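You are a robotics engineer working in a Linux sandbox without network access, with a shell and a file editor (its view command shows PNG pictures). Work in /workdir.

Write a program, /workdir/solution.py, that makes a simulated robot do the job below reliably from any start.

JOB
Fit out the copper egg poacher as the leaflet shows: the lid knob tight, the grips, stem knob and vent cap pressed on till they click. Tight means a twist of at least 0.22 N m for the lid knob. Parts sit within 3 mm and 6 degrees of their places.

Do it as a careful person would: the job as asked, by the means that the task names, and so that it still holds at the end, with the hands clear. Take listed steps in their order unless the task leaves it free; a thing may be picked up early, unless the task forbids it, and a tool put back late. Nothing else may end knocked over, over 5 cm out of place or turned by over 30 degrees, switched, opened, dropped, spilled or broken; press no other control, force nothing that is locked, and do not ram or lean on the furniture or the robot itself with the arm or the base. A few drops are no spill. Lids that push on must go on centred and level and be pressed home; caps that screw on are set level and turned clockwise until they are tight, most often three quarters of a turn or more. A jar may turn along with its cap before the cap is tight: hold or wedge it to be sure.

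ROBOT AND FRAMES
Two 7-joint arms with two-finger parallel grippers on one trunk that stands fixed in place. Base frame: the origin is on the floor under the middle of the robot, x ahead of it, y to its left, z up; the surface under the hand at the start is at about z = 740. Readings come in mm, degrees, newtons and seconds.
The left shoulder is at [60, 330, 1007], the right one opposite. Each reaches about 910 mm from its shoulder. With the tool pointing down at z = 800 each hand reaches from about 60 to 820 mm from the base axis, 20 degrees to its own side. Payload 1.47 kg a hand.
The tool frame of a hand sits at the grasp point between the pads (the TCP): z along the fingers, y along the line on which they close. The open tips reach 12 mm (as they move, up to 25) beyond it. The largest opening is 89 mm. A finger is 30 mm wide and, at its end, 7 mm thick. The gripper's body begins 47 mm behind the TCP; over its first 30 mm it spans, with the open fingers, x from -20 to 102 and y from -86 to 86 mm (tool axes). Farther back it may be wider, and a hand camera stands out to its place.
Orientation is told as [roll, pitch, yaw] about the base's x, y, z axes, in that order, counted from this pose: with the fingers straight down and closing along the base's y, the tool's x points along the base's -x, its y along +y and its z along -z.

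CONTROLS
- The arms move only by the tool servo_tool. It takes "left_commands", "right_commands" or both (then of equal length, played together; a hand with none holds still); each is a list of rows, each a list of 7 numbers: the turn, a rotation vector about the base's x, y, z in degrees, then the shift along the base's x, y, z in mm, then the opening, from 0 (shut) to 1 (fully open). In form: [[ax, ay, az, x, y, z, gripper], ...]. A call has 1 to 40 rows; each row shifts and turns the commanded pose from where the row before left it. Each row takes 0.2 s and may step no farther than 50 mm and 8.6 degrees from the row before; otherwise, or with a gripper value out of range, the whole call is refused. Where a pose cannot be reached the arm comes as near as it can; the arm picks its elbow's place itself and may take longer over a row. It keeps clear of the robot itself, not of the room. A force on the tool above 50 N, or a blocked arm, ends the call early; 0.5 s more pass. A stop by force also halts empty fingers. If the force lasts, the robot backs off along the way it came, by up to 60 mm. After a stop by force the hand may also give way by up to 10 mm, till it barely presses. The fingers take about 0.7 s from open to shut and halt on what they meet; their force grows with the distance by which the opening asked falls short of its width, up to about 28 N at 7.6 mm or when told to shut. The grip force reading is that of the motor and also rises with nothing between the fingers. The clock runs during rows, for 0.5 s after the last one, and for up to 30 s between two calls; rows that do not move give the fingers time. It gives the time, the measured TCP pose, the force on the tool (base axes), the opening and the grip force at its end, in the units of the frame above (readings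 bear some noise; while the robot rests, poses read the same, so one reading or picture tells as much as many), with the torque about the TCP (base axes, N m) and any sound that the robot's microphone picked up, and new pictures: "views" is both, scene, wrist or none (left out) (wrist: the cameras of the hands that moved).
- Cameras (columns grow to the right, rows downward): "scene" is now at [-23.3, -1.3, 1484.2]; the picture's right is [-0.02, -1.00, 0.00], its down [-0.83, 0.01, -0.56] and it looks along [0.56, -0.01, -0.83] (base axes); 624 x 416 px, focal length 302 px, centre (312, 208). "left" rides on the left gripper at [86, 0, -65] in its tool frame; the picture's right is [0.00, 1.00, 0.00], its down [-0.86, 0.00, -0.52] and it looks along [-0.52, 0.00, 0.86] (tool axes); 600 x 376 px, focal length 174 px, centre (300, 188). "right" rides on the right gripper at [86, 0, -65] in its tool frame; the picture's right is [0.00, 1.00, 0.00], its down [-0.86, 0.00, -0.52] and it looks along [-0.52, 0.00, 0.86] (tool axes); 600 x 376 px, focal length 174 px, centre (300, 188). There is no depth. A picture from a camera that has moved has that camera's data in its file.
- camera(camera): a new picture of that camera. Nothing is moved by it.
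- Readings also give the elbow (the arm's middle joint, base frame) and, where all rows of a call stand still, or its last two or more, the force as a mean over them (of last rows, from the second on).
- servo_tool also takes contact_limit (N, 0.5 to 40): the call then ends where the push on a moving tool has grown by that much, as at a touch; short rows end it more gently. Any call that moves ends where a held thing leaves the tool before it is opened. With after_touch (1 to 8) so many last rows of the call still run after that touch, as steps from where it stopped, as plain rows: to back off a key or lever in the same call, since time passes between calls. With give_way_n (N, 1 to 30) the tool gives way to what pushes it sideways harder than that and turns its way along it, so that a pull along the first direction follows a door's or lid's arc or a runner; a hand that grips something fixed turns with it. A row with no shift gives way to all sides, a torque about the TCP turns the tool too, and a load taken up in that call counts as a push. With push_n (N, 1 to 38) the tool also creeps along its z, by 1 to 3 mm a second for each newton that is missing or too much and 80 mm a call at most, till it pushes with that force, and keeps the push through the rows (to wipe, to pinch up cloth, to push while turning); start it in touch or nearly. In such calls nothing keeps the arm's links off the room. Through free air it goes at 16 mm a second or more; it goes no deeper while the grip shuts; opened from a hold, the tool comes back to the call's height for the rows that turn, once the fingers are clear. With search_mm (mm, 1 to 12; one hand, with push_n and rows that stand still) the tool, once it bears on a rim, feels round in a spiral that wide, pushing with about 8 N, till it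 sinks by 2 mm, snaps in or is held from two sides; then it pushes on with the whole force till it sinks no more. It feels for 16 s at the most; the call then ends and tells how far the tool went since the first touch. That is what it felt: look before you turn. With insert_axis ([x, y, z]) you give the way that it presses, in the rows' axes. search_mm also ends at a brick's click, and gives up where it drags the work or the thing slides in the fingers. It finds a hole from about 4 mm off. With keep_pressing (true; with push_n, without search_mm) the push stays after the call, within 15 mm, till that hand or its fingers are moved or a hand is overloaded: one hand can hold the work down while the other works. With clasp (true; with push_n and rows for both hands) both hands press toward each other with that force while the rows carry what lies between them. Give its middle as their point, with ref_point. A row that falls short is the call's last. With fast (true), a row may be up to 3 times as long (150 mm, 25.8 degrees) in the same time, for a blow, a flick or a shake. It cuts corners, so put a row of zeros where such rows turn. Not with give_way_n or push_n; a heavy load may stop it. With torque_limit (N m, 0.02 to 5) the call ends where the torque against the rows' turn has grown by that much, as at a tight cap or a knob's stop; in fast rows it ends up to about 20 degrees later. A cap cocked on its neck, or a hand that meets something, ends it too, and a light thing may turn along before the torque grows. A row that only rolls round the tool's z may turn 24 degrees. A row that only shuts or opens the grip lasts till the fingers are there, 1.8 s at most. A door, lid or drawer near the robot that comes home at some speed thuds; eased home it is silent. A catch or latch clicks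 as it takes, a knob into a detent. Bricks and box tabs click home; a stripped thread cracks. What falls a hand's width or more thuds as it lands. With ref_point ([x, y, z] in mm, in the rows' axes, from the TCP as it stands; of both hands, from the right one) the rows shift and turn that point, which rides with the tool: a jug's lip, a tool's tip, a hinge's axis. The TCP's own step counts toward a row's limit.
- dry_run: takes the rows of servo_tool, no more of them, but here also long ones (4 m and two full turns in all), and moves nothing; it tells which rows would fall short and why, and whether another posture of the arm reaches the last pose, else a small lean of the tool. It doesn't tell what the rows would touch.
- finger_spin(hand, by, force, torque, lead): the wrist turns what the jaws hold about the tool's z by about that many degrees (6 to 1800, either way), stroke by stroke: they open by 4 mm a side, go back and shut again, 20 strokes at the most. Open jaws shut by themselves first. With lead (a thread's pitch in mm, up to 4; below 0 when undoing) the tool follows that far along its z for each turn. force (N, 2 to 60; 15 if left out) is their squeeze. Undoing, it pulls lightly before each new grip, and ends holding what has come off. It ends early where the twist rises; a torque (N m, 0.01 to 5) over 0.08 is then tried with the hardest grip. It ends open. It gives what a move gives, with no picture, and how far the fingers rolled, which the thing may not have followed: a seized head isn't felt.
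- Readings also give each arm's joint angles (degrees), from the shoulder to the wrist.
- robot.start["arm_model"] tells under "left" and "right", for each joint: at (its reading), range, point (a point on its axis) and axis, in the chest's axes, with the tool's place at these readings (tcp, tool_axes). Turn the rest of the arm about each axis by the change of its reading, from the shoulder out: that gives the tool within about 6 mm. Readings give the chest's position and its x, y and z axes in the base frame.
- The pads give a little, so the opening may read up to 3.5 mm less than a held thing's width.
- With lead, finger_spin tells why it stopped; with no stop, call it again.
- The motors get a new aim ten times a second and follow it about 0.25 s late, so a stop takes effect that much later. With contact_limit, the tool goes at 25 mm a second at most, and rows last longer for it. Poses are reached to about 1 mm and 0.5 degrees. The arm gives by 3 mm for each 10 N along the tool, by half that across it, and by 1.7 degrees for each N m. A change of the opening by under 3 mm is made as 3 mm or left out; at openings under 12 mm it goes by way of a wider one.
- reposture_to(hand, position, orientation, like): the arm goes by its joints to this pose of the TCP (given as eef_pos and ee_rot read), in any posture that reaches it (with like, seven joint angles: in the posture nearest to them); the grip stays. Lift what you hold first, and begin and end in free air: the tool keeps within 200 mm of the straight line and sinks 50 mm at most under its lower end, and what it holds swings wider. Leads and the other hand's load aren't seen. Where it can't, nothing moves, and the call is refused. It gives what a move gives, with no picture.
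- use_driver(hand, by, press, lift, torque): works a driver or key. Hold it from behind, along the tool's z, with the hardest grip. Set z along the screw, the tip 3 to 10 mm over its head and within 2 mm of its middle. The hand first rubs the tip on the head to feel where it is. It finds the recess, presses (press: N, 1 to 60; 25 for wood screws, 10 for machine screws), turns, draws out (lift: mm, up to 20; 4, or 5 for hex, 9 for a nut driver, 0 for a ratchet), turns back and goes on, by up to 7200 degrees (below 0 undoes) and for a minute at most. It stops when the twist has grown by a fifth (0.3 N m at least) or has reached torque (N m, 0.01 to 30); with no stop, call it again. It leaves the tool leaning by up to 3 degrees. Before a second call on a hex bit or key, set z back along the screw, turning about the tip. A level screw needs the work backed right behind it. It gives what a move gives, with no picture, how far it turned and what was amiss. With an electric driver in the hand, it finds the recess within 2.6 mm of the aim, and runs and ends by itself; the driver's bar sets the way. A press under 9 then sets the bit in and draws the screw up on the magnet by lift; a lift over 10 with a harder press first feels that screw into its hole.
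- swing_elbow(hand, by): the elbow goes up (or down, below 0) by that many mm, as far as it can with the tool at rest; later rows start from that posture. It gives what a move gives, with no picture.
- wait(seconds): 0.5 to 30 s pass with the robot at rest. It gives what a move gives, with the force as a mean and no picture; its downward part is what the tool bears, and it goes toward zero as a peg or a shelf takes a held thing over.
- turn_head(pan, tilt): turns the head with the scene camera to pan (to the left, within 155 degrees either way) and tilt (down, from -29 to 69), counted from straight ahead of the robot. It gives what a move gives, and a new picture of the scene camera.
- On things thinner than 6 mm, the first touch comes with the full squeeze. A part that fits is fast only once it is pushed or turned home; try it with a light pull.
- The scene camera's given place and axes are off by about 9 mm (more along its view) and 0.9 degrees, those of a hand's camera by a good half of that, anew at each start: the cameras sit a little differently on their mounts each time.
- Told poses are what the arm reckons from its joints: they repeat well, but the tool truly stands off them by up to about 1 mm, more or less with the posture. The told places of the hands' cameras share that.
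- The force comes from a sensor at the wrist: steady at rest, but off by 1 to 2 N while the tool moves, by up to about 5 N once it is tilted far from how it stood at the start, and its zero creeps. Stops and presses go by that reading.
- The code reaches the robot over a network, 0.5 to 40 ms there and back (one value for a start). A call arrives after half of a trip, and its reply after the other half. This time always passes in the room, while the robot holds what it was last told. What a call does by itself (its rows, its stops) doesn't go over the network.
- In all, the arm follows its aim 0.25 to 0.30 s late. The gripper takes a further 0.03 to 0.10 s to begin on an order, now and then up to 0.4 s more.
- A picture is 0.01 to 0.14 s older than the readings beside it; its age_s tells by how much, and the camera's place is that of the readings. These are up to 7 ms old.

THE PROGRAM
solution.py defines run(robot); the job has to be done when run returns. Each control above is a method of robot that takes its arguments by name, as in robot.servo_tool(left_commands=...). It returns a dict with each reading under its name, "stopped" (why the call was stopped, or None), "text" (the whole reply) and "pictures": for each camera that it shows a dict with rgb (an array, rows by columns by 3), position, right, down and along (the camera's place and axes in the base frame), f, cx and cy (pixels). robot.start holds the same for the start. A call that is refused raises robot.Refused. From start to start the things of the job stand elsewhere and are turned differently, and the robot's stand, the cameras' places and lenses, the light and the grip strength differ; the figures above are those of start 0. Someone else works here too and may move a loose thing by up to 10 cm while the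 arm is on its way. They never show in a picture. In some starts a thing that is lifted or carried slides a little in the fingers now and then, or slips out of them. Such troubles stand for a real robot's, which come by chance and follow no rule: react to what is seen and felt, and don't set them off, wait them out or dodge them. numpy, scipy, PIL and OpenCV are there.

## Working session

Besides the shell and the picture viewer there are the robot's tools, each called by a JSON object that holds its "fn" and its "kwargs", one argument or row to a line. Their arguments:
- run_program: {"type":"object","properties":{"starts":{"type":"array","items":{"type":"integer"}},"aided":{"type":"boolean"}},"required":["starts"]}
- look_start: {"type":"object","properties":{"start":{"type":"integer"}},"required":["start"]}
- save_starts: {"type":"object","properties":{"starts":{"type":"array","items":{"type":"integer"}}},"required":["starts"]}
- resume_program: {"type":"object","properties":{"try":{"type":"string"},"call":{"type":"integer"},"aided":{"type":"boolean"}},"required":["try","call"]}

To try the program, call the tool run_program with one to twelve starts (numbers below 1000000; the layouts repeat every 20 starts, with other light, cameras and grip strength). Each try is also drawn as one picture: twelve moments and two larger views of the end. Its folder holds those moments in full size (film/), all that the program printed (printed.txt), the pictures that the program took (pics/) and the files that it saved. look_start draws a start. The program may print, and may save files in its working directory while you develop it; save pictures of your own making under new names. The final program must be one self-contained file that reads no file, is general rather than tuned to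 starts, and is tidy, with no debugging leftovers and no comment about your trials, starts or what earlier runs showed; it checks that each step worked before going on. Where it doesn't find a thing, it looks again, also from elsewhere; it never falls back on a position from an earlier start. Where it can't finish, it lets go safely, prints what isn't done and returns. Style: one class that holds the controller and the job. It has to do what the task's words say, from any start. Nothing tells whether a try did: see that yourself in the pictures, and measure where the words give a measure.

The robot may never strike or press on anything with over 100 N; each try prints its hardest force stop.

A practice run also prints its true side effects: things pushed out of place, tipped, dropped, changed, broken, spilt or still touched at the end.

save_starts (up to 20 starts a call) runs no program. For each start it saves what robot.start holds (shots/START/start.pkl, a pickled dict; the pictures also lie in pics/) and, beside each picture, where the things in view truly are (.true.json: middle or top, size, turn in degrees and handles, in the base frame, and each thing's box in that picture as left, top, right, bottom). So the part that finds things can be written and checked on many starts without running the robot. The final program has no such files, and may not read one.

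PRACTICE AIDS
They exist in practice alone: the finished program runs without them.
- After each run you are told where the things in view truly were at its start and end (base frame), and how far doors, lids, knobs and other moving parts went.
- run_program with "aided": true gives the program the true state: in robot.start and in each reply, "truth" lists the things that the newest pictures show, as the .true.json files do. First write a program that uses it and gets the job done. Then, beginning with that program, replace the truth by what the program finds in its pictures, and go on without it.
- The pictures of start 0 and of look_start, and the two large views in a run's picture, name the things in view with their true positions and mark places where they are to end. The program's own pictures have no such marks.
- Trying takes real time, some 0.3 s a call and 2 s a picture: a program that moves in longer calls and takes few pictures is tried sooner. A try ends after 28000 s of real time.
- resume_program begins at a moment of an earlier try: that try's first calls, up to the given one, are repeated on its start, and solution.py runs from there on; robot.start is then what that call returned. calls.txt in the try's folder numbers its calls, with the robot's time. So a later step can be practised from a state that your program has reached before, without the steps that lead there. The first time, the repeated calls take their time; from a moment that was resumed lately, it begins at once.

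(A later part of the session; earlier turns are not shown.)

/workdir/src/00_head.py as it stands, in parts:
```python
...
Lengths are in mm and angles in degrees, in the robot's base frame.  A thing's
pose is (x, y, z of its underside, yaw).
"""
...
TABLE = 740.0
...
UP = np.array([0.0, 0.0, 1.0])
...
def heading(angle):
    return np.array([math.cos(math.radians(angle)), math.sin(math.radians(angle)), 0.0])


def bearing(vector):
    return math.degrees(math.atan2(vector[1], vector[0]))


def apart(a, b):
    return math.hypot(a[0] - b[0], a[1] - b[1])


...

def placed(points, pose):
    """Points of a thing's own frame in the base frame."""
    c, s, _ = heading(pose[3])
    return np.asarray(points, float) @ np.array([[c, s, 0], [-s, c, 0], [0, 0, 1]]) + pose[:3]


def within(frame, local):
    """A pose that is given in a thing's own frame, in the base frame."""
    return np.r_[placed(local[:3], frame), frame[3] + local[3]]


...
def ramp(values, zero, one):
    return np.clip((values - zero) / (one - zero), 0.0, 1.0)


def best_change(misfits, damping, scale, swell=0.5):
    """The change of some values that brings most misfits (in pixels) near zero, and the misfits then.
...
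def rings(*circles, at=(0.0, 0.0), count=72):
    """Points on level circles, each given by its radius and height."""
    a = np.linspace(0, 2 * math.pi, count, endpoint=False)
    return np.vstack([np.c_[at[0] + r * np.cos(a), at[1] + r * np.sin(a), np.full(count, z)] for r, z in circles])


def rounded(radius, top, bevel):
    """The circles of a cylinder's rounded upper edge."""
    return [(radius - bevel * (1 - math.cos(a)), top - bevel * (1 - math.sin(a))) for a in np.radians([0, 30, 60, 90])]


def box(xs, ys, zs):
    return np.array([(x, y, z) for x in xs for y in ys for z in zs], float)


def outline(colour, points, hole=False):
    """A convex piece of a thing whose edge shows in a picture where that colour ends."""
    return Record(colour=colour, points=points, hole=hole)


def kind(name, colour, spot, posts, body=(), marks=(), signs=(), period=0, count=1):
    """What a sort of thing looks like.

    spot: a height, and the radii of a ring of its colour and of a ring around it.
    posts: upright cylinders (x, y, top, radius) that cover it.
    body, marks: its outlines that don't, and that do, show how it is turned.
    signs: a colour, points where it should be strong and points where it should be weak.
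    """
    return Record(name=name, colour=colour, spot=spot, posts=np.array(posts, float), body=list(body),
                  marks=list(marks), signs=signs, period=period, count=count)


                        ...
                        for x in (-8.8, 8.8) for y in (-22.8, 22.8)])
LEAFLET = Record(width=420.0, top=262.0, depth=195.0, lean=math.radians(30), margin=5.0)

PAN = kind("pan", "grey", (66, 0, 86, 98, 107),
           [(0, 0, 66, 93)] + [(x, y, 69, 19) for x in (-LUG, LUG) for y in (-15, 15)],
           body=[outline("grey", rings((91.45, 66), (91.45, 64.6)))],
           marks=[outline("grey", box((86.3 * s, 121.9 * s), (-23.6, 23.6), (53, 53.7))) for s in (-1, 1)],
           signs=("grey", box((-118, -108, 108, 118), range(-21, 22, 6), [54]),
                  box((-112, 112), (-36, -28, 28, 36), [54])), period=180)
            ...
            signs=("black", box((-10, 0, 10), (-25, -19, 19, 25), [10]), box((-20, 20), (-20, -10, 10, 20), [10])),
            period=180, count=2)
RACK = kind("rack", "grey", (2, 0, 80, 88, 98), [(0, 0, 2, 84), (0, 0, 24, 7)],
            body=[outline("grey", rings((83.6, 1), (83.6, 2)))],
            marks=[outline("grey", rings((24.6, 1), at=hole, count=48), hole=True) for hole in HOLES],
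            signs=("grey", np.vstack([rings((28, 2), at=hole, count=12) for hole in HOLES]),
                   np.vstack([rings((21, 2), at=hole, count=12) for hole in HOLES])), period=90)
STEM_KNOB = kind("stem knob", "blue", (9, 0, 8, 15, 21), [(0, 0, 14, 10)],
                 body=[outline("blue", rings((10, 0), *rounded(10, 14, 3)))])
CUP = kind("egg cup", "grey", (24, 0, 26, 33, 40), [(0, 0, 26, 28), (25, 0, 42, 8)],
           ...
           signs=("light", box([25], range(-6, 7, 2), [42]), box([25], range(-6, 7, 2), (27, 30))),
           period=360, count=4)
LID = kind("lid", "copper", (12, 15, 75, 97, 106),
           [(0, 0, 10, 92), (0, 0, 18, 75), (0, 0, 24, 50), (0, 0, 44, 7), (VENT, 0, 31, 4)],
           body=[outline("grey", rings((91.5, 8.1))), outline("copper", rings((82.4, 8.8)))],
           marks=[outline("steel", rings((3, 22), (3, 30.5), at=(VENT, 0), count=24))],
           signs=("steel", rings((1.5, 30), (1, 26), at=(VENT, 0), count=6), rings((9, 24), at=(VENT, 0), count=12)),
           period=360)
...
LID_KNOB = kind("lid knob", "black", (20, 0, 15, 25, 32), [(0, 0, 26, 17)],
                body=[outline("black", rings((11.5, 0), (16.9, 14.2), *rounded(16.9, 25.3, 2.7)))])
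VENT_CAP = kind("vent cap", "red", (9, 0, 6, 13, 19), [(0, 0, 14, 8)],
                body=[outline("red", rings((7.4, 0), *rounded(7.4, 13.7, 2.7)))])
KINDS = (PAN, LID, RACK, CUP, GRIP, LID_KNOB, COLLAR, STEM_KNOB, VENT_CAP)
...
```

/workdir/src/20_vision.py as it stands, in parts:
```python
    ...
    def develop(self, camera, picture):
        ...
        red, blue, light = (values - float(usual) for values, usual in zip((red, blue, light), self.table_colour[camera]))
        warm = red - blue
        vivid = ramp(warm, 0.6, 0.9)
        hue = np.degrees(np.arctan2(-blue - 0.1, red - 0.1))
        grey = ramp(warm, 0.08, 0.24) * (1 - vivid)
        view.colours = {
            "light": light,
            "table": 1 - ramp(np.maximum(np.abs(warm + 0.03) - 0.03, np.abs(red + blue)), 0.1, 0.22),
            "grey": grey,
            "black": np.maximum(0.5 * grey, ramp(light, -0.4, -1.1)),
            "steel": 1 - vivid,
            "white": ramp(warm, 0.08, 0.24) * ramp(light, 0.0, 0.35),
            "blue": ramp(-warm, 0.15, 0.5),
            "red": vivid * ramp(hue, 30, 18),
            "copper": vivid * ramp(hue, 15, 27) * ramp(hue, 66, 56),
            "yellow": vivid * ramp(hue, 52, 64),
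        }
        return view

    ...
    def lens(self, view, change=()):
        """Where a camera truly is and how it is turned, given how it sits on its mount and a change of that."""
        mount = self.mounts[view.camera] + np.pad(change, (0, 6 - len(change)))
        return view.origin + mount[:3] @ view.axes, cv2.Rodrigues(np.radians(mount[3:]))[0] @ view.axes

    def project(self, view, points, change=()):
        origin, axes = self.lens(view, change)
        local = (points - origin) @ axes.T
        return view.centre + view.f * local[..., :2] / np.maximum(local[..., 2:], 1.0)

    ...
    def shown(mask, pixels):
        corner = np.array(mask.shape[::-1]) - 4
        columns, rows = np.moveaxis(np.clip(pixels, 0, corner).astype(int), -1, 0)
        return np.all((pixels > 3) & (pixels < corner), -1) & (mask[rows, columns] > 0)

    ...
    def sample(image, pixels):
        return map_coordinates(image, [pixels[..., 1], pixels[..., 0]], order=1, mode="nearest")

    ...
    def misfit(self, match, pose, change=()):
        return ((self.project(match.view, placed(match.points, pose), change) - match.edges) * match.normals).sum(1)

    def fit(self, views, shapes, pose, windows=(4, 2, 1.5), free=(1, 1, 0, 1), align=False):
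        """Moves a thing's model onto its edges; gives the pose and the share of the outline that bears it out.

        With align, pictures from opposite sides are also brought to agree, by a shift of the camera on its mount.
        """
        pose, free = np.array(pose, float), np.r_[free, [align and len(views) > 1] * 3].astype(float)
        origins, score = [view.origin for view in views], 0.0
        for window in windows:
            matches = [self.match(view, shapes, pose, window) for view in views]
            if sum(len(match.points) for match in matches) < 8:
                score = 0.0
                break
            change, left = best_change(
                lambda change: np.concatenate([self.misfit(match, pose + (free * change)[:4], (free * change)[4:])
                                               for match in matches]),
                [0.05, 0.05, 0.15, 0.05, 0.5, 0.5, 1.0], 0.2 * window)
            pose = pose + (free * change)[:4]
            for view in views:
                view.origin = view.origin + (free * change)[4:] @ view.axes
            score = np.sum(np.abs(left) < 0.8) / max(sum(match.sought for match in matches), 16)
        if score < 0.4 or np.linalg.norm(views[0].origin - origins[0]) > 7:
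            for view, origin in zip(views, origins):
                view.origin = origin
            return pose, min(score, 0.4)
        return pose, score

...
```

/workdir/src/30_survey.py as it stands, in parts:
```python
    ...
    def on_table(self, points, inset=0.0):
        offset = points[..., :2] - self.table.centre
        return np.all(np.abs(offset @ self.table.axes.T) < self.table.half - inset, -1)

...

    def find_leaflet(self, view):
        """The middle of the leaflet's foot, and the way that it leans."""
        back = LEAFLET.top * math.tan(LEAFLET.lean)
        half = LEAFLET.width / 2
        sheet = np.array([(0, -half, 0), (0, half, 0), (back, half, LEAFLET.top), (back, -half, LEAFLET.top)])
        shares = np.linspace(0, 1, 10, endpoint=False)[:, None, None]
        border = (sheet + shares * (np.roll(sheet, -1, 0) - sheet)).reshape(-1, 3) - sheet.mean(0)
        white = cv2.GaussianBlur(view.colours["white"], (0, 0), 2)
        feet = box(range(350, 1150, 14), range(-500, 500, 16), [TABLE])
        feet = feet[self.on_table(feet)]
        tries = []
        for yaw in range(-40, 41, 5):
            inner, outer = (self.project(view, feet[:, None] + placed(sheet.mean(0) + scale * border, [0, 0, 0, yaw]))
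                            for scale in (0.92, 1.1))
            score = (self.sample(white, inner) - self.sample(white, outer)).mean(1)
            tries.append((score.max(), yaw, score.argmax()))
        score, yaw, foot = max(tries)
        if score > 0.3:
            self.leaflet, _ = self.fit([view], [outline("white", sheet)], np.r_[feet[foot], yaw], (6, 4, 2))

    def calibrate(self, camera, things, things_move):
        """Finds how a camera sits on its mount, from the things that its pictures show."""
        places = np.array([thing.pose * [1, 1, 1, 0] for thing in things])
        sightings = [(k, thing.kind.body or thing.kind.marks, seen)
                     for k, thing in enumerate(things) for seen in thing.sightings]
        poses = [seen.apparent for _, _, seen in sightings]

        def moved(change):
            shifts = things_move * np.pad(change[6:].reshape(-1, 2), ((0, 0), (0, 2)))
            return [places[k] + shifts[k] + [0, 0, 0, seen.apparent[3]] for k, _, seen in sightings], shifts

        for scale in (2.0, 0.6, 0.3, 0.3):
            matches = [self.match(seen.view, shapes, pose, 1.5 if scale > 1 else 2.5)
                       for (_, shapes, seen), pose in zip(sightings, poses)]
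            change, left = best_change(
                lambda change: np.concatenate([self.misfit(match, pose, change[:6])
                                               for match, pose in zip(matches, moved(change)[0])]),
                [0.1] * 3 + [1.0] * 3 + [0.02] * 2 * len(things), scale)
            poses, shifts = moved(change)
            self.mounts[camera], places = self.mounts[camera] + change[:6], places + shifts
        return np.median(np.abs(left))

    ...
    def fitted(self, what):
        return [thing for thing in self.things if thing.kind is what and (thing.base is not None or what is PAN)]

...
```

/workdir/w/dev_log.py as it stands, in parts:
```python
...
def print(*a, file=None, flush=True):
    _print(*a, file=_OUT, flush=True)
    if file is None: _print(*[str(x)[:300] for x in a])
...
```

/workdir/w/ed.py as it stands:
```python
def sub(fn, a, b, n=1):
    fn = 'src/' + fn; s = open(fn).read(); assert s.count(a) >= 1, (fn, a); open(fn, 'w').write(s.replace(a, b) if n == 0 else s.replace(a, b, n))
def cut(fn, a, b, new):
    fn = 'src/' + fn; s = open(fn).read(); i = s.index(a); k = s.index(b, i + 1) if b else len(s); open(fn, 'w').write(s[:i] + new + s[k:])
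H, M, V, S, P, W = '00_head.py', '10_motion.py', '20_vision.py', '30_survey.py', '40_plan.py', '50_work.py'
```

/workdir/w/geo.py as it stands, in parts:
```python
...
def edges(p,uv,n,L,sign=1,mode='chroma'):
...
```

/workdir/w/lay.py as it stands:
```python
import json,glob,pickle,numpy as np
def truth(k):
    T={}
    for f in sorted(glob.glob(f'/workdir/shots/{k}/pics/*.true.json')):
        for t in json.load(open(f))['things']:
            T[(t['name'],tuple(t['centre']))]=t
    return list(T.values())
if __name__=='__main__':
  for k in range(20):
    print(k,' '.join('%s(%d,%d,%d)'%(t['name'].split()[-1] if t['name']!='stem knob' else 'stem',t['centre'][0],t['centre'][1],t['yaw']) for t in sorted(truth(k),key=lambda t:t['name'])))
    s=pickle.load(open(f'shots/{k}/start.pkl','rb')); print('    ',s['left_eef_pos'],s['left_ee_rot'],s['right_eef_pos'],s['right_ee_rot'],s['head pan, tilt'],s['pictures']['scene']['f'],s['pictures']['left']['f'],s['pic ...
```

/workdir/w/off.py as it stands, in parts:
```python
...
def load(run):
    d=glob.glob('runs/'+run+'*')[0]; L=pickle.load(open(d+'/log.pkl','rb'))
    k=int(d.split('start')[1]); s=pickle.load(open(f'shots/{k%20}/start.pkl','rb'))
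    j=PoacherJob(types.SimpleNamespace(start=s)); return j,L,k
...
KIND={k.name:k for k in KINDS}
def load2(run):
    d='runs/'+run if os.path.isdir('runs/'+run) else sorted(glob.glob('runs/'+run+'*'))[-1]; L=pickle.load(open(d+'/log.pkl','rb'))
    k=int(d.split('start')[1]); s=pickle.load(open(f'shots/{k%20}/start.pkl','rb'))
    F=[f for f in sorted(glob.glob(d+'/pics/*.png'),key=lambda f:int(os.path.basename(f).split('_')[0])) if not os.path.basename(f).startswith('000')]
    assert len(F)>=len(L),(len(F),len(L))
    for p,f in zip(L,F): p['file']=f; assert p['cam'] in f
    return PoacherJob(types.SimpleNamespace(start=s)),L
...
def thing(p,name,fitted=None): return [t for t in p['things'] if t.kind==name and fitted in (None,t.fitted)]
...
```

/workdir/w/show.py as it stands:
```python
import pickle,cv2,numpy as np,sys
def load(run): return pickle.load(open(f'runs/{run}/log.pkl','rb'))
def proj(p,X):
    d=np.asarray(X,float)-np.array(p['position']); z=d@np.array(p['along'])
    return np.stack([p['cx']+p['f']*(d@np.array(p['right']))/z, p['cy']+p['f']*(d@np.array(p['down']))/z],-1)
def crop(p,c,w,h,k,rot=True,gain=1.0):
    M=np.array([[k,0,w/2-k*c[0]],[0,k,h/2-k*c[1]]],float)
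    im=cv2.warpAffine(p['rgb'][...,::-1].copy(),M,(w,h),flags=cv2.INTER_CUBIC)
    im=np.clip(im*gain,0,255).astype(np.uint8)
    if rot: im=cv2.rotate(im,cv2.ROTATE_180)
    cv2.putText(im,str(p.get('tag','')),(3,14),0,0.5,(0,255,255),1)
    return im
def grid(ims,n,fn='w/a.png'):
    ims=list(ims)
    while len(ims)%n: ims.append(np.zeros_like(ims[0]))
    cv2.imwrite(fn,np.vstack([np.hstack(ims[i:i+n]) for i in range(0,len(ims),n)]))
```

View /workdir/w/a.png

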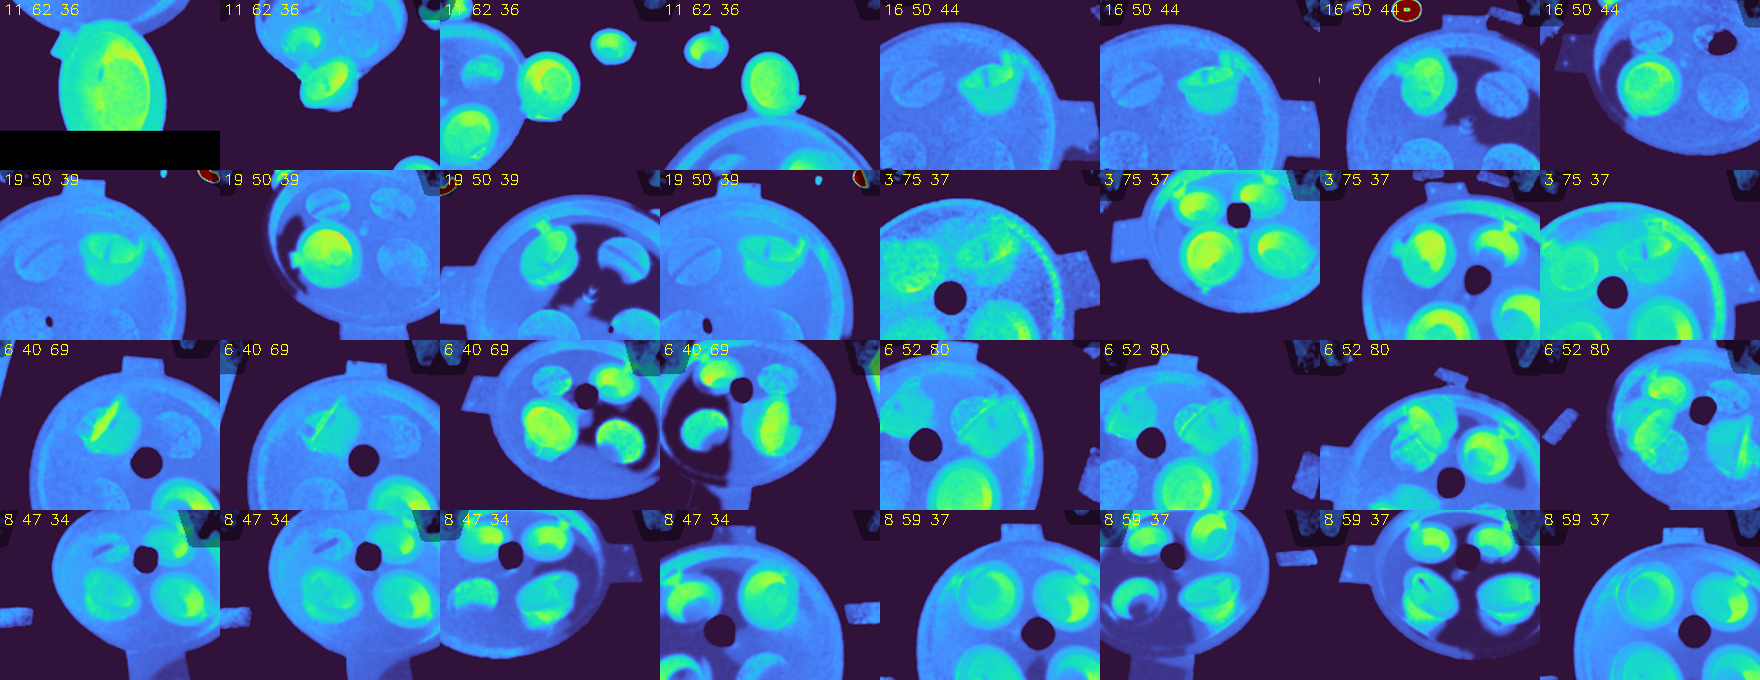

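View /workdir/w/b.png

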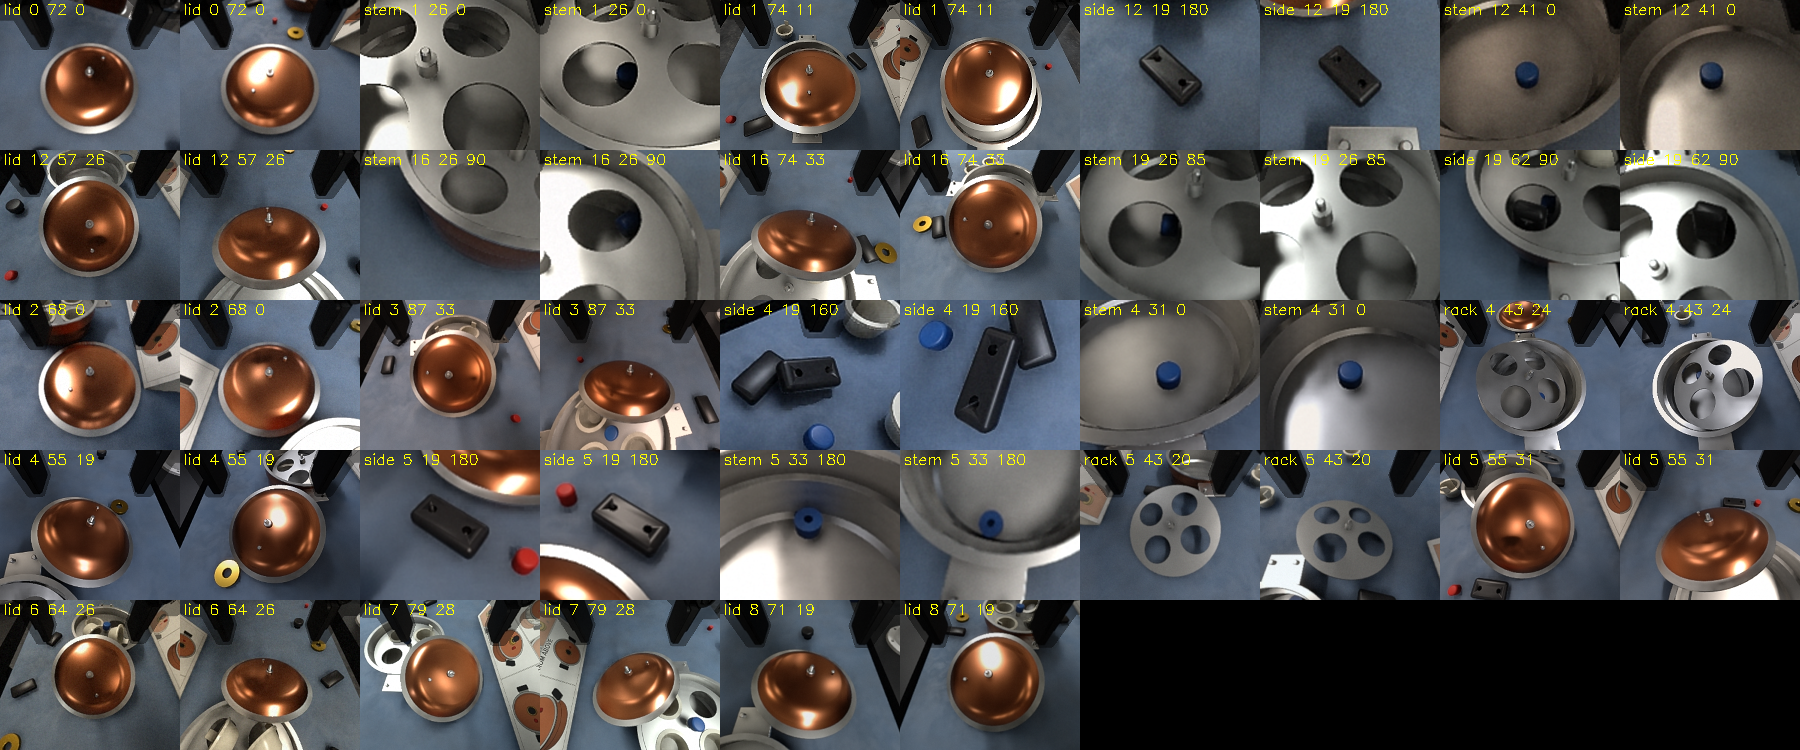

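```bash
cd /workdir && export OMP_NUM_THREADS=1 OPENBLAS_NUM_THREADS=1 && nproc && cp -r src old/src_a && python3 - <<'E'
exec(open('w/ed.py').read())
cut(H,'def placed(points, pose):','def within(', '''def attitude(pose):
    """A thing's axes, as columns."""
    c, s, _ = heading(pose[3])
    turn = np.array([[c, -s, 0], [s, c, 0], [0, 0, 1]])
    return turn if len(pose) == 4 else cv2.Rodrigues(np.radians([pose[4], pose[5], 0.0]))[0] @ turn


def tilted_pose(place, axes):
    """The pose of a thing at a place, with these axes."""
    tilt = math.degrees(math.acos(np.clip(axes[2, 2], -1, 1))) * heading(bearing(axes[:, 2]) + 90)[:2]
    return np.r_[place, bearing(attitude([0, 0, 0, 0, *tilt]).T @ axes[:, 0]), tilt]


def tilt_of(pose):
    return np.linalg.norm(pose[4:])


def placed(points, pose):
    """Points of a thing's own frame in the base frame."""
    return np.asarray(points, float) @ attitude(pose).T + pose[:3]


''')
sub(H,'''pose is (x, y, z of its underside, yaw).''','''pose is (x, y, z of its underside, yaw); that of a part that doesn't stand on
the table goes on with its tilt, as a rotation vector about x and y.''')
sub(V,'''            "grey": grey,
''','''            "grey": grey,
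            "cream": ramp(-blue, 0.18, 0.34) * (1 - vivid),
''')
cut(V,'        pose, free = np.array(pose, float)','        if score < 0.4 or np.linalg','''        pose, size = np.array(pose, float), len(pose)
        free = np.r_[np.pad(free, (0, size - len(free))), [align and len(views) > 1] * 3].astype(float)
        origins, score = [view.origin for view in views], 0.0
        for window in windows:
            matches = [self.match(view, shapes, pose, window) for view in views]
            if sum(len(match.points) for match in matches) < 8:
                score = 0.0
                break
            change, left = best_change(
                lambda change: np.concatenate([self.misfit(match, pose + (free * change)[:size], (free * change)[size:])
                                               for match in matches]),
                [0.05, 0.05, 0.15] + [0.05] * (size - 3) + [0.5, 0.5, 1.0], 0.2 * window)
            pose = pose + (free * change)[:size]
            for view in views:
                view.origin = view.origin + (free * change)[size:] @ view.axes
            score = np.sum(np.abs(left) < 0.8) / max(sum(match.sought for match in matches), 16)
''')
sub(H,'''def kind(name, colour, spot, posts, body=(), marks=(), signs=(), period=0, count=1):''','''def kind(name, colour, spot, posts, body=(), marks=(), signs=(), solid=None, bores=(), period=0, count=1):''')
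sub(H,'''points where it should be weak.
''','''points where it should be weak.
    solid: its outlines from all sides, where those above only hold from above.
    bores: the holes (x, y) in its underside, where nothing else tells that from its top.
''')
sub(H,'''marks=list(marks), signs=signs, period=period, count=count)''','''marks=list(marks), signs=signs, solid=solid or [*body, *marks], bores=bores, period=period,
                  count=count)''')
sub(H,'''            period=180, count=2)''','''            bores=[(0, -15), (0, 15)], period=180, count=2)''')
sub(H,'''*rounded(10, 14, 3)))])''','''*rounded(10, 14, 3)))], bores=[(0, 0)])''')
sub(H,'''*rounded(7.4, 13.7, 2.7)))])''','''*rounded(7.4, 13.7, 2.7)))], bores=[(0, 0)])''')
sub(H,'''           period=360, count=4)''','''           solid=[outline("cream", rings((28.1, 24), (28.1, 25.6))), outline("cream", rings((18.5, 0), (23.8, 24))),
                  outline("cream", box((23.5, 26.5), (-7, 7), (25.6, 42)))], period=360, count=4)''')
sub(H,'''*rounded(16.9, 25.3, 2.7)))])''','''*rounded(16.9, 25.3, 2.7)))],
                solid=[outline("black", rings((10, 9), (16.9, 14.2), *rounded(16.9, 25.3, 2.7))),
                       outline("black", rings((11.5, 0), (9.5, 9)))])''')
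E
cat > src/35_hunt.py <<'E'

    # -------------------------------------------------------------- fallen parts

    def unexplained(self, view, colour):
        """How much of a colour each pixel shows that neither the leaflet nor a known thing accounts for."""
        mask = view.open.copy()
        pieces = [placed(shape.points, thing.pose) for thing in self.things for shape in thing.kind.solid
                  if colour == shape.colour or colour == "cream" and thing.kind is LID]
        if self.leaflet is not None:
            pieces.append(placed(SHEET, self.leaflet))
        origin, axes = self.lens(view)
        for piece in pieces:
            if ((piece - origin) @ axes[2]).max() > 20:
                hull = cv2.convexHull(np.clip(self.project(view, piece), -9999, 9999).astype(np.int32))
                cv2.fillConvexPoly(mask, hull, 0)
                cv2.polylines(mask, [hull], True, 0, 3)
        return view.colours[colour] * mask

    def leads(self, views, what):
        """Places on the table or on the poacher where pictures agree on a stray patch of a part's colour."""
        size, colour = what.spot[2], what.solid[what is LID].colour
        cell = np.clip(size / 2, 4, 12)
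        points = box(np.arange(100, 1000, cell), np.arange(-750, 750, cell), TABLE + np.arange(6, size + 14, cell))
        for pan in self.fitted(PAN):
            around = np.arange(-140, 140, cell)
            points = np.vstack([points, pan.pose[:3] + box(around, around, np.arange(6, 110, cell))])
        points = points[self.on_table(points)]
        votes, voters = np.zeros(len(points)), np.full(len(points), 1.5)
        for view in views:
            pixels, seen = self.pixels(view, points)
            blur = 0.45 * size * view.f / (view.origin[2] - TABLE + 20)
            stray = self.unexplained(view, colour)
            patch = (cv2.GaussianBlur(stray - 0.3 * view.colours["table"], (0, 0), blur)
                     - 0.7 * cv2.GaussianBlur(stray, (0, 0), 3 * blur))
            votes[seen] += self.sample(patch, pixels[seen])
            voters += seen
        votes, found = votes / voters - (points[:, 2] - TABLE) / 5000, []
        while len(found) < 4 and votes.max() > 0.01:
            found.append(np.r_[points[votes.argmax()], votes.max()])
            votes[np.linalg.norm(points - found[-1][:3], axis=1) < size + 16] = 0
        return found

    def edge_evidence(self, view, shapes, centres, turns, blur):
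        """How well a picture's edges bear out each of many guesses of a part's middle and axes."""
        origin, axes = self.lens(view)
        blur = max(0.8, blur * view.f / np.linalg.norm(centres[0] - origin))
        normals = rings((1, 0), count=16)[:, :2].astype(np.float32)
        middles, turned = ((centres - origin) @ axes.T).astype(np.float32), (axes @ turns).astype(np.float32)
        slopes, total = {}, 0.0
        for colour in {"light", *(shape.colour for shape in shapes)}:
            smooth = cv2.GaussianBlur(view.colours[colour].astype(np.float32), (0, 0), blur)
            slopes[colour] = 2.5 * blur * np.dstack(np.gradient(smooth)[::-1]) * view.open[..., None]
        for shape in shapes:
            local = turned @ shape.points[::3 if len(shape.points) > 24 else 1].T.astype(np.float32) + middles[..., None]
            corners = local[:, :2] / np.maximum(local[:, 2:], 1)
            outermost = np.take_along_axis(corners, (normals @ corners).argmax(2)[:, None], 2)
            pixels = (view.centre + view.f * outermost.transpose(0, 2, 1)).round().astype(int)
            columns, rows = np.moveaxis(np.clip(pixels, 0, np.array(view.open.shape[::-1]) - 1), -1, 0)
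            fall, step = ((slopes[colour][rows, columns] * normals).sum(2) for colour in (shape.colour, "light"))
            total += (self.shown(view.open, pixels) * (np.clip(fall if shape.hole else -fall, -0.2, 0.7)
                                                       + np.minimum(np.abs(step), 0.35))).mean(1)
        return total / len(shapes)

    def guess(self, views, what, lead):
        """Breeds guesses of how a part lies near a place; gives the best one and the views that bear it out."""
        chance, pivot, size = np.random.default_rng(0), what.spot[0] * UP, what.spot[2]
        shapes = [outline(shape.colour, shape.points - pivot, shape.hole) for shape in what.solid]
        extremes = np.vstack([shape.points[::6] for shape in shapes])
        flat = what in (RACK, LID)

        def jolts(count, angle):
            return Rotation.from_rotvec(chance.normal(0, math.radians(angle), (count, 3))).as_matrix()

        def twists(count):
            return Rotation.from_rotvec(chance.uniform(0, 2 * math.pi, (count, 1)) * UP).as_matrix()

        count = 12000 if size > 20 else 4000
        centres = lead + chance.normal(0, min(0.35 * size, 16), (count, 3))
        turns = jolts(count, 18 if flat else 120) @ twists(count)
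        for spread in np.geomspace(min(0.2 * size, 6), 0.04 * min(size, 25), 9):
            evidence = np.array([self.edge_evidence(view, shapes, centres, turns, spread) for view in views])
            sunk = TABLE - 1.5 - centres[:, 2] - (turns[:, 2] @ extremes.T).min(1)
            best = np.argsort(np.maximum(sunk, 0) / 50 - evidence.mean(0))[:200]
            pose, evidence = tilted_pose(centres[best[0]] - turns[best[0]] @ pivot, turns[best[0]]), evidence[:, best[0]]
            parents = np.r_[best, np.repeat(best, 8)]
            centres, turns, children = centres[parents], turns[parents], len(parents) - len(best)
            centres[-children:] += chance.normal(0, 0.7 * spread, (children, 3))
            turns[-children:] = jolts(children, 50 * spread / size) @ turns[-children:]
            turns[-children::4] = turns[-children::4] @ twists(children // 4)
        return pose, [view for view, share in zip(views, evidence) if share > 0.6 * evidence.max()]

    def settle(self, views, what, pose):
        """Fits a part's model, turned freely, to its edges."""
        axes, pivot = attitude(pose), what.spot[0] * UP
        shapes = [outline(shape.colour, (shape.points - pivot) @ axes.T, shape.hole) for shape in what.solid]
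        found, score = self.fit(views, shapes, np.r_[placed(pivot, pose), 0, 0, 0], (3, 2, 1.5, 1.5), [1] * 6, align=True)
        axes = attitude(found) @ axes
        return tilted_pose(found[:3] - axes @ pivot, axes), score

    def bore_evidence(self, views, what, pose):
        """Above zero where pictures show dark holes in what would be a part's underside, below where they don't."""
        total = 0.0
        for view, bore in itertools.product(views, what.bores):
            ray = view.origin - pose[:3]
            facing = -attitude(pose)[:, 2] @ ray / np.linalg.norm(ray)
            hole, face = (self.project(view, placed(rings((radius, 0), at=bore, count=12), pose)) for radius in (1, 5.5))
            if facing > 0.3 and self.shown(view.open, face).all():
                contrast = np.median(self.sample(view.colours["light"], face)) - self.sample(view.colours["light"], hole).mean()
                total += facing * (min(contrast, 0.5) - 0.15)
        return total
E
python3 - <<'E'
exec(open('/workdir/w/ed.py').read())
import os; os.chdir('/workdir')
sub(H,'''margin=5.0)
''','''margin=5.0)
SHEET = np.array([(z * math.tan(LEAFLET.lean), side * LEAFLET.width / 2, z)
                  for side, z in ((-1, 0), (1, 0), (1, LEAFLET.top), (-1, LEAFLET.top))])
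''')
cut(S,'        back = LEAFLET.top * math.tan','        shares = np.linspace(0, 1, 10','')
s=open('src/'+S).read(); i=s.index('def find_leaflet'); k=s.index('def calibrate'); s=s[:i]+s[i:k].replace('sheet','SHEET')+s[k:]; open('src/'+S,'w').write(s)
E
cat > w/h1.py <<'E'
exec(open('w/off.py').read())
from multiprocessing import Pool
D=pickle.load(open('w/drops.pkl','rb'))
def case(n):
    run,i,kn,t,near=D[n]; j,L=load2(run); what=KIND[kn]
    views=[view(j,q) for q in L[i:i+4]]
    p=L[i]; j.now=p['state']; j.things=[Record(kind=KIND[x.kind],pose=x.pose,base=(1 if x.fitted else None)) for x in p['things'] if x.kind!='junk']
    t0=time.time(); ls=j.leads(views,what)
    return '%2d %-12s %3d %-9s t%3d z%d d%3.0f %.1fs '%(n,run,i,kn,t['tilt'],t['centre'][2],apart(near,t['centre']),time.time()-t0)+' '.join('%.0f(%.2f)'%(np.linalg.norm(l[:3]-t['centre']),l[3]) for l in ls)
with Pool(4) as P_: print('\n'.join(P_.map(case,range(len(D)))))
E
time python3 w/h1.py
```

```text
1
 0 037_start10   70 stem knob t 85 z750 d115 3.0s 4(0.43) 21(0.26) 99(0.11) 129(0.06)
 1 037_start11   24 side grip t  0 z747 d 77 1.1s 226(0.29) 208(0.29) 124(0.28) 15(0.28)
 2 037_start11   43 stem knob t 85 z750 d103 2.5s 8(0.18) 20(0.10) 46(0.05) 103(0.02)
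 3 037_start11   62 egg cup   t 36 z820 d113 0.3s 11(0.33) 37(0.26) 91(0.11) 70(0.11)
 4 037_start11   74 egg cup   t  0 z761 d 45 0.4s 10(0.33) 140(0.25) 157(0.15) 191(0.11)
 5 037_start11   90 vent cap  t  0 z747 d 51 2.7s 3(0.47) 98(0.10) 87(0.05) 73(0.02)
 6 037_start11  102 lid knob  t  0 z753 d 97 0.4s 80(0.33) 76(0.29) 102(0.28) 91(0.28)
 7 037_start12   24 side grip t  0 z747 d 32 0.6s 15(0.38) 16(0.33) 196(0.29) 132(0.27)
 8 037_start12   43 stem knob t180 z747 d 67 2.4s 
 9 037_start12   62 egg cup   t  0 z761 d 91 0.3s 9(0.38) 208(0.15) 174(0.15) 41(0.14)
10 037_start12   78 egg cup   t 69 z765 d 51 0.3s 86(0.36) 7(0.34) 188(0.19) 170(0.13)
11 037_start12   90 vent cap  t 86 z747 d 89 2.9s 5(0.47) 105(0.04) 239(0.02) 135(0.02)
12 037_start12  102 lid knob  t180 z753 d134 0.6s 103(0.34) 12(0.32) 350(0.28) 84(0.28)
13 037_start13   24 side grip t  0 z747 d 28 1.1s 13(0.40) 19(0.29) 98(0.28) 120(0.27)
14 037_start13   43 stem knob t  0 z747 d 98 1.4s 5(0.22) 24(0.14)
15 037_start13   62 egg cup   t 69 z765 d147 0.4s 12(0.13) 381(0.08) 93(0.08) 417(0.06)
16 037_start13   74 egg cup   t 69 z765 d 46 0.4s 9(0.18) 82(0.15) 144(0.13) 175(0.12)
17 037_start13   86 egg cup   t  0 z761 d 93 0.3s 6(0.31) 149(0.18) 39(0.16) 195(0.11)
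18 037_start13   98 vent cap  t  0 z747 d  1 1.8s 1(0.49) 93(0.07) 107(0.07) 127(0.06)
19 037_start13  110 lid knob  t  0 z753 d 34 0.7s 14(0.29) 50(0.28) 174(0.28) 189(0.27)
20 038_start14   81 collar    t  0 z744 d105 0.4s 16(0.21) 50(0.07) 139(0.03) 124(0.03)
21 038_start14   91 lid knob  t180 z753 d157 0.4s 17(0.33) 122(0.30) 86(0.30) 17(0.27)
22 038_start14  103 vent cap  t  0 z747 d101 1.9s 4(0.23) 26(0.06) 45(0.02) 191(0.02)
23 038_start15   86 collar    t  0 z744 d 71 0.4s 13(0.18) 35(0.10) 26(0.01)
24 038_start15   96 lid knob  t 70 z756 d166 0.7s 174(0.33) 164(0.31) 136(0.27) 128(0.26)
25 038_start15  108 vent cap  t 90 z747 d167 2.3s 6(0.44) 63(0.07) 104(0.06) 296(0.06)
26 038_start17   85 collar    t  0 z744 d 50 0.4s 8(0.33)
27 038_start17   97 lid knob  t 66 z755 d197 0.5s 3(0.31) 135(0.29) 229(0.26) 227(0.26)
28 038_start17  109 vent cap  t  0 z747 d 93 2.3s 3(0.32) 21(0.08) 93(0.07) 125(0.05)
29 038_start18   75 collar    t180 z744 d108 0.3s 11(0.21) 36(0.06) 30(0.03) 101(0.02)
30 039_start0    60 egg cup   t  0 z782 d 19 0.3s 15(0.32) 37(0.23) 52(0.11) 32(0.07)
31 039_start0    72 lid       t  0 z762 d 70 0.8s 22(0.47) 80(0.16) 79(0.12) 257(0.08)
32 039_start1    26 stem knob t  0 z751 d 22 2.3s 5(0.06) 37(0.03) 70(0.02) 100(0.02)
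33 039_start1    38 egg cup   t  0 z782 d 18 0.4s 6(0.37) 44(0.19) 42(0.15) 43(0.14)
34 039_start1    50 egg cup   t  0 z782 d 18 0.4s 25(0.32) 28(0.27) 31(0.11) 93(0.10)
35 039_start1    62 side grip t  0 z747 d 67 0.7s 21(0.31) 204(0.31) 195(0.31) 186(0.29)
36 039_start1    74 lid       t 11 z827 d 20 0.8s 93(0.47) 13(0.40) 98(0.33) 114(0.33)
37 039_start12   19 side grip t180 z747 d 65 0.8s 14(0.36) 20(0.32) 131(0.28) 291(0.28)
38 039_start12   29 side grip t  0 z747 d 18 0.8s 19(0.40) 14(0.33) 227(0.29) 84(0.27)
39 039_start12   41 stem knob t  0 z751 d 27 2.2s 7(0.38) 19(0.15) 49(0.12) 54(0.12)
40 039_start12   57 lid       t 26 z796 d 74 0.8s 33(0.45) 91(0.20) 85(0.17) 108(0.08)
41 039_start16   26 stem knob t 90 z754 d 70 2.2s 8(0.30) 20(0.14) 57(0.11) 86(0.11)
42 039_start16   38 egg cup   t  0 z761 d 80 0.3s 15(0.31) 35(0.19) 380(0.11) 330(0.11)
43 039_start16   50 egg cup   t 44 z795 d 20 0.3s 11(0.30) 38(0.23) 174(0.23) 135(0.13)
44 039_start16   62 side grip t  0 z747 d 52 0.8s 18(0.30) 205(0.30) 259(0.30) 118(0.29)
45 039_start16   74 lid       t 33 z804 d100 0.6s 30(0.35) 83(0.22) 81(0.21) 111(0.10)
46 039_start19   26 stem knob t 85 z754 d 22 1.8s 7(0.14) 39(0.08) 81(0.07) 55(0.04)
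47 039_start19   38 egg cup   t  0 z761 d134 0.4s 16(0.30) 36(0.19) 141(0.07) 64(0.05)
48 039_start19   50 egg cup   t 39 z796 d 20 0.3s 10(0.35) 39(0.27) 143(0.23) 118(0.11)
49 039_start19   62 side grip t 90 z772 d 77 0.8s 88(0.33) 18(0.31) 260(0.28) 257(0.28)
50 039_start2    56 egg cup   t  0 z782 d 18 0.3s 6(0.34) 40(0.21) 47(0.11) 44(0.09)
51 039_start2    68 lid       t  0 z762 d 66 0.6s 19(0.48) 80(0.25) 82(0.11) 99(0.07)
52 039_start3    75 egg cup   t 37 z796 d 20 0.4s 8(0.35) 51(0.24) 115(0.18) 39(0.13)
53 039_start3    87 lid       t 33 z803 d102 0.9s 29(0.36) 88(0.24) 86(0.20) 114(0.08)
54 039_start4    19 side grip t160 z757 d172 0.8s 222(0.30) 192(0.29) 19(0.29) 165(0.28)
55 039_start4    31 stem knob t  0 z751 d 32 1.9s 5(0.40) 19(0.17) 49(0.11) 57(0.11)
56 039_start4    43 rack      t 24 z806 d  5 0.8s 272(0.29) 256(0.27) 200(0.25) 312(0.11)
57 039_start4    55 lid       t 19 z788 d 70 0.8s 46(0.47) 55(0.37) 85(0.18) 98(0.13)
58 039_start5    19 side grip t180 z747 d 86 0.6s 84(0.30) 16(0.30) 100(0.30) 16(0.28)
59 039_start5    33 stem knob t180 z751 d 66 1.2s 7(0.33) 55(0.12) 67(0.11) 81(0.11)
60 039_start5    43 rack      t 20 z779 d 77 0.8s 303(0.30) 280(0.27) 372(0.27) 228(0.25)
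61 039_start5    55 lid       t 31 z801 d 54 0.8s 33(0.46) 86(0.26) 100(0.21) 112(0.14)
62 039_start6    40 egg cup   t 69 z800 d 21 0.4s 7(0.34) 54(0.23) 87(0.17) 44(0.12)
63 039_start6    52 egg cup   t 80 z807 d 28 0.2s 15(0.27) 94(0.26) 61(0.21) 68(0.14)
64 039_start6    64 lid       t 26 z796 d 74 0.5s 50(0.44) 52(0.37) 99(0.13) 106(0.12)
65 039_start7    67 egg cup   t  0 z782 d 18 0.3s 17(0.28) 36(0.21) 52(0.08) 78(0.05)
66 039_start7    79 lid       t 28 z797 d 35 0.6s 52(0.50) 55(0.39) 105(0.17) 112(0.15)
67 039_start8    47 egg cup   t 34 z796 d 16 0.2s 6(0.25) 51(0.20) 119(0.12) 90(0.10)
68 039_start8    59 egg cup   t 37 z796 d 16 0.2s 89(0.32) 67(0.27) 26(0.25) 24(0.20)
69 039_start8    71 lid       t 19 z788 d 26 0.3s 45(0.50) 60(0.33) 87(0.18) 108(0.12)
real	0m25.844s
user	0m40.695s
sys	0m8.693s
```

```bash
cd /workdir && export OMP_NUM_THREADS=1 OPENBLAS_NUM_THREADS=1 && cat > w/t.py <<'E'
exec(open('w/off.py').read())
D=pickle.load(open('w/drops.pkl','rb'))
ims=[]
for n in (1,6,24,21):
    run,i,kn,t,near=D[n]; j,L=load2(run); what=KIND[kn]
    views=[view(j,q) for q in L[i:i+4]]
    p=L[i]; j.now=p['state']; j.things=[Record(kind=KIND[x.kind],pose=x.pose,base=(1 if x.fitted else None)) for x in p['things'] if x.kind!='junk']
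    ls=j.leads(views,what)
    for v in views:
        im=v.rgb[...,::-1].astype(np.uint8).copy()
        for l in ls: cv2.circle(im,tuple(j.project(v,l[:3]).astype(int).tolist()),10,(0,255,0),2)
        cv2.circle(im,tuple(j.project(v,np.array(t['centre'])).astype(int).tolist()),22,(0,0,255),2)
        ims.append(cv2.resize(im,None,fx=.7,fy=.7,interpolation=cv2.INTER_AREA))
grid(ims,4)
E
python3 w/t.py
```

```text
(no output)
```

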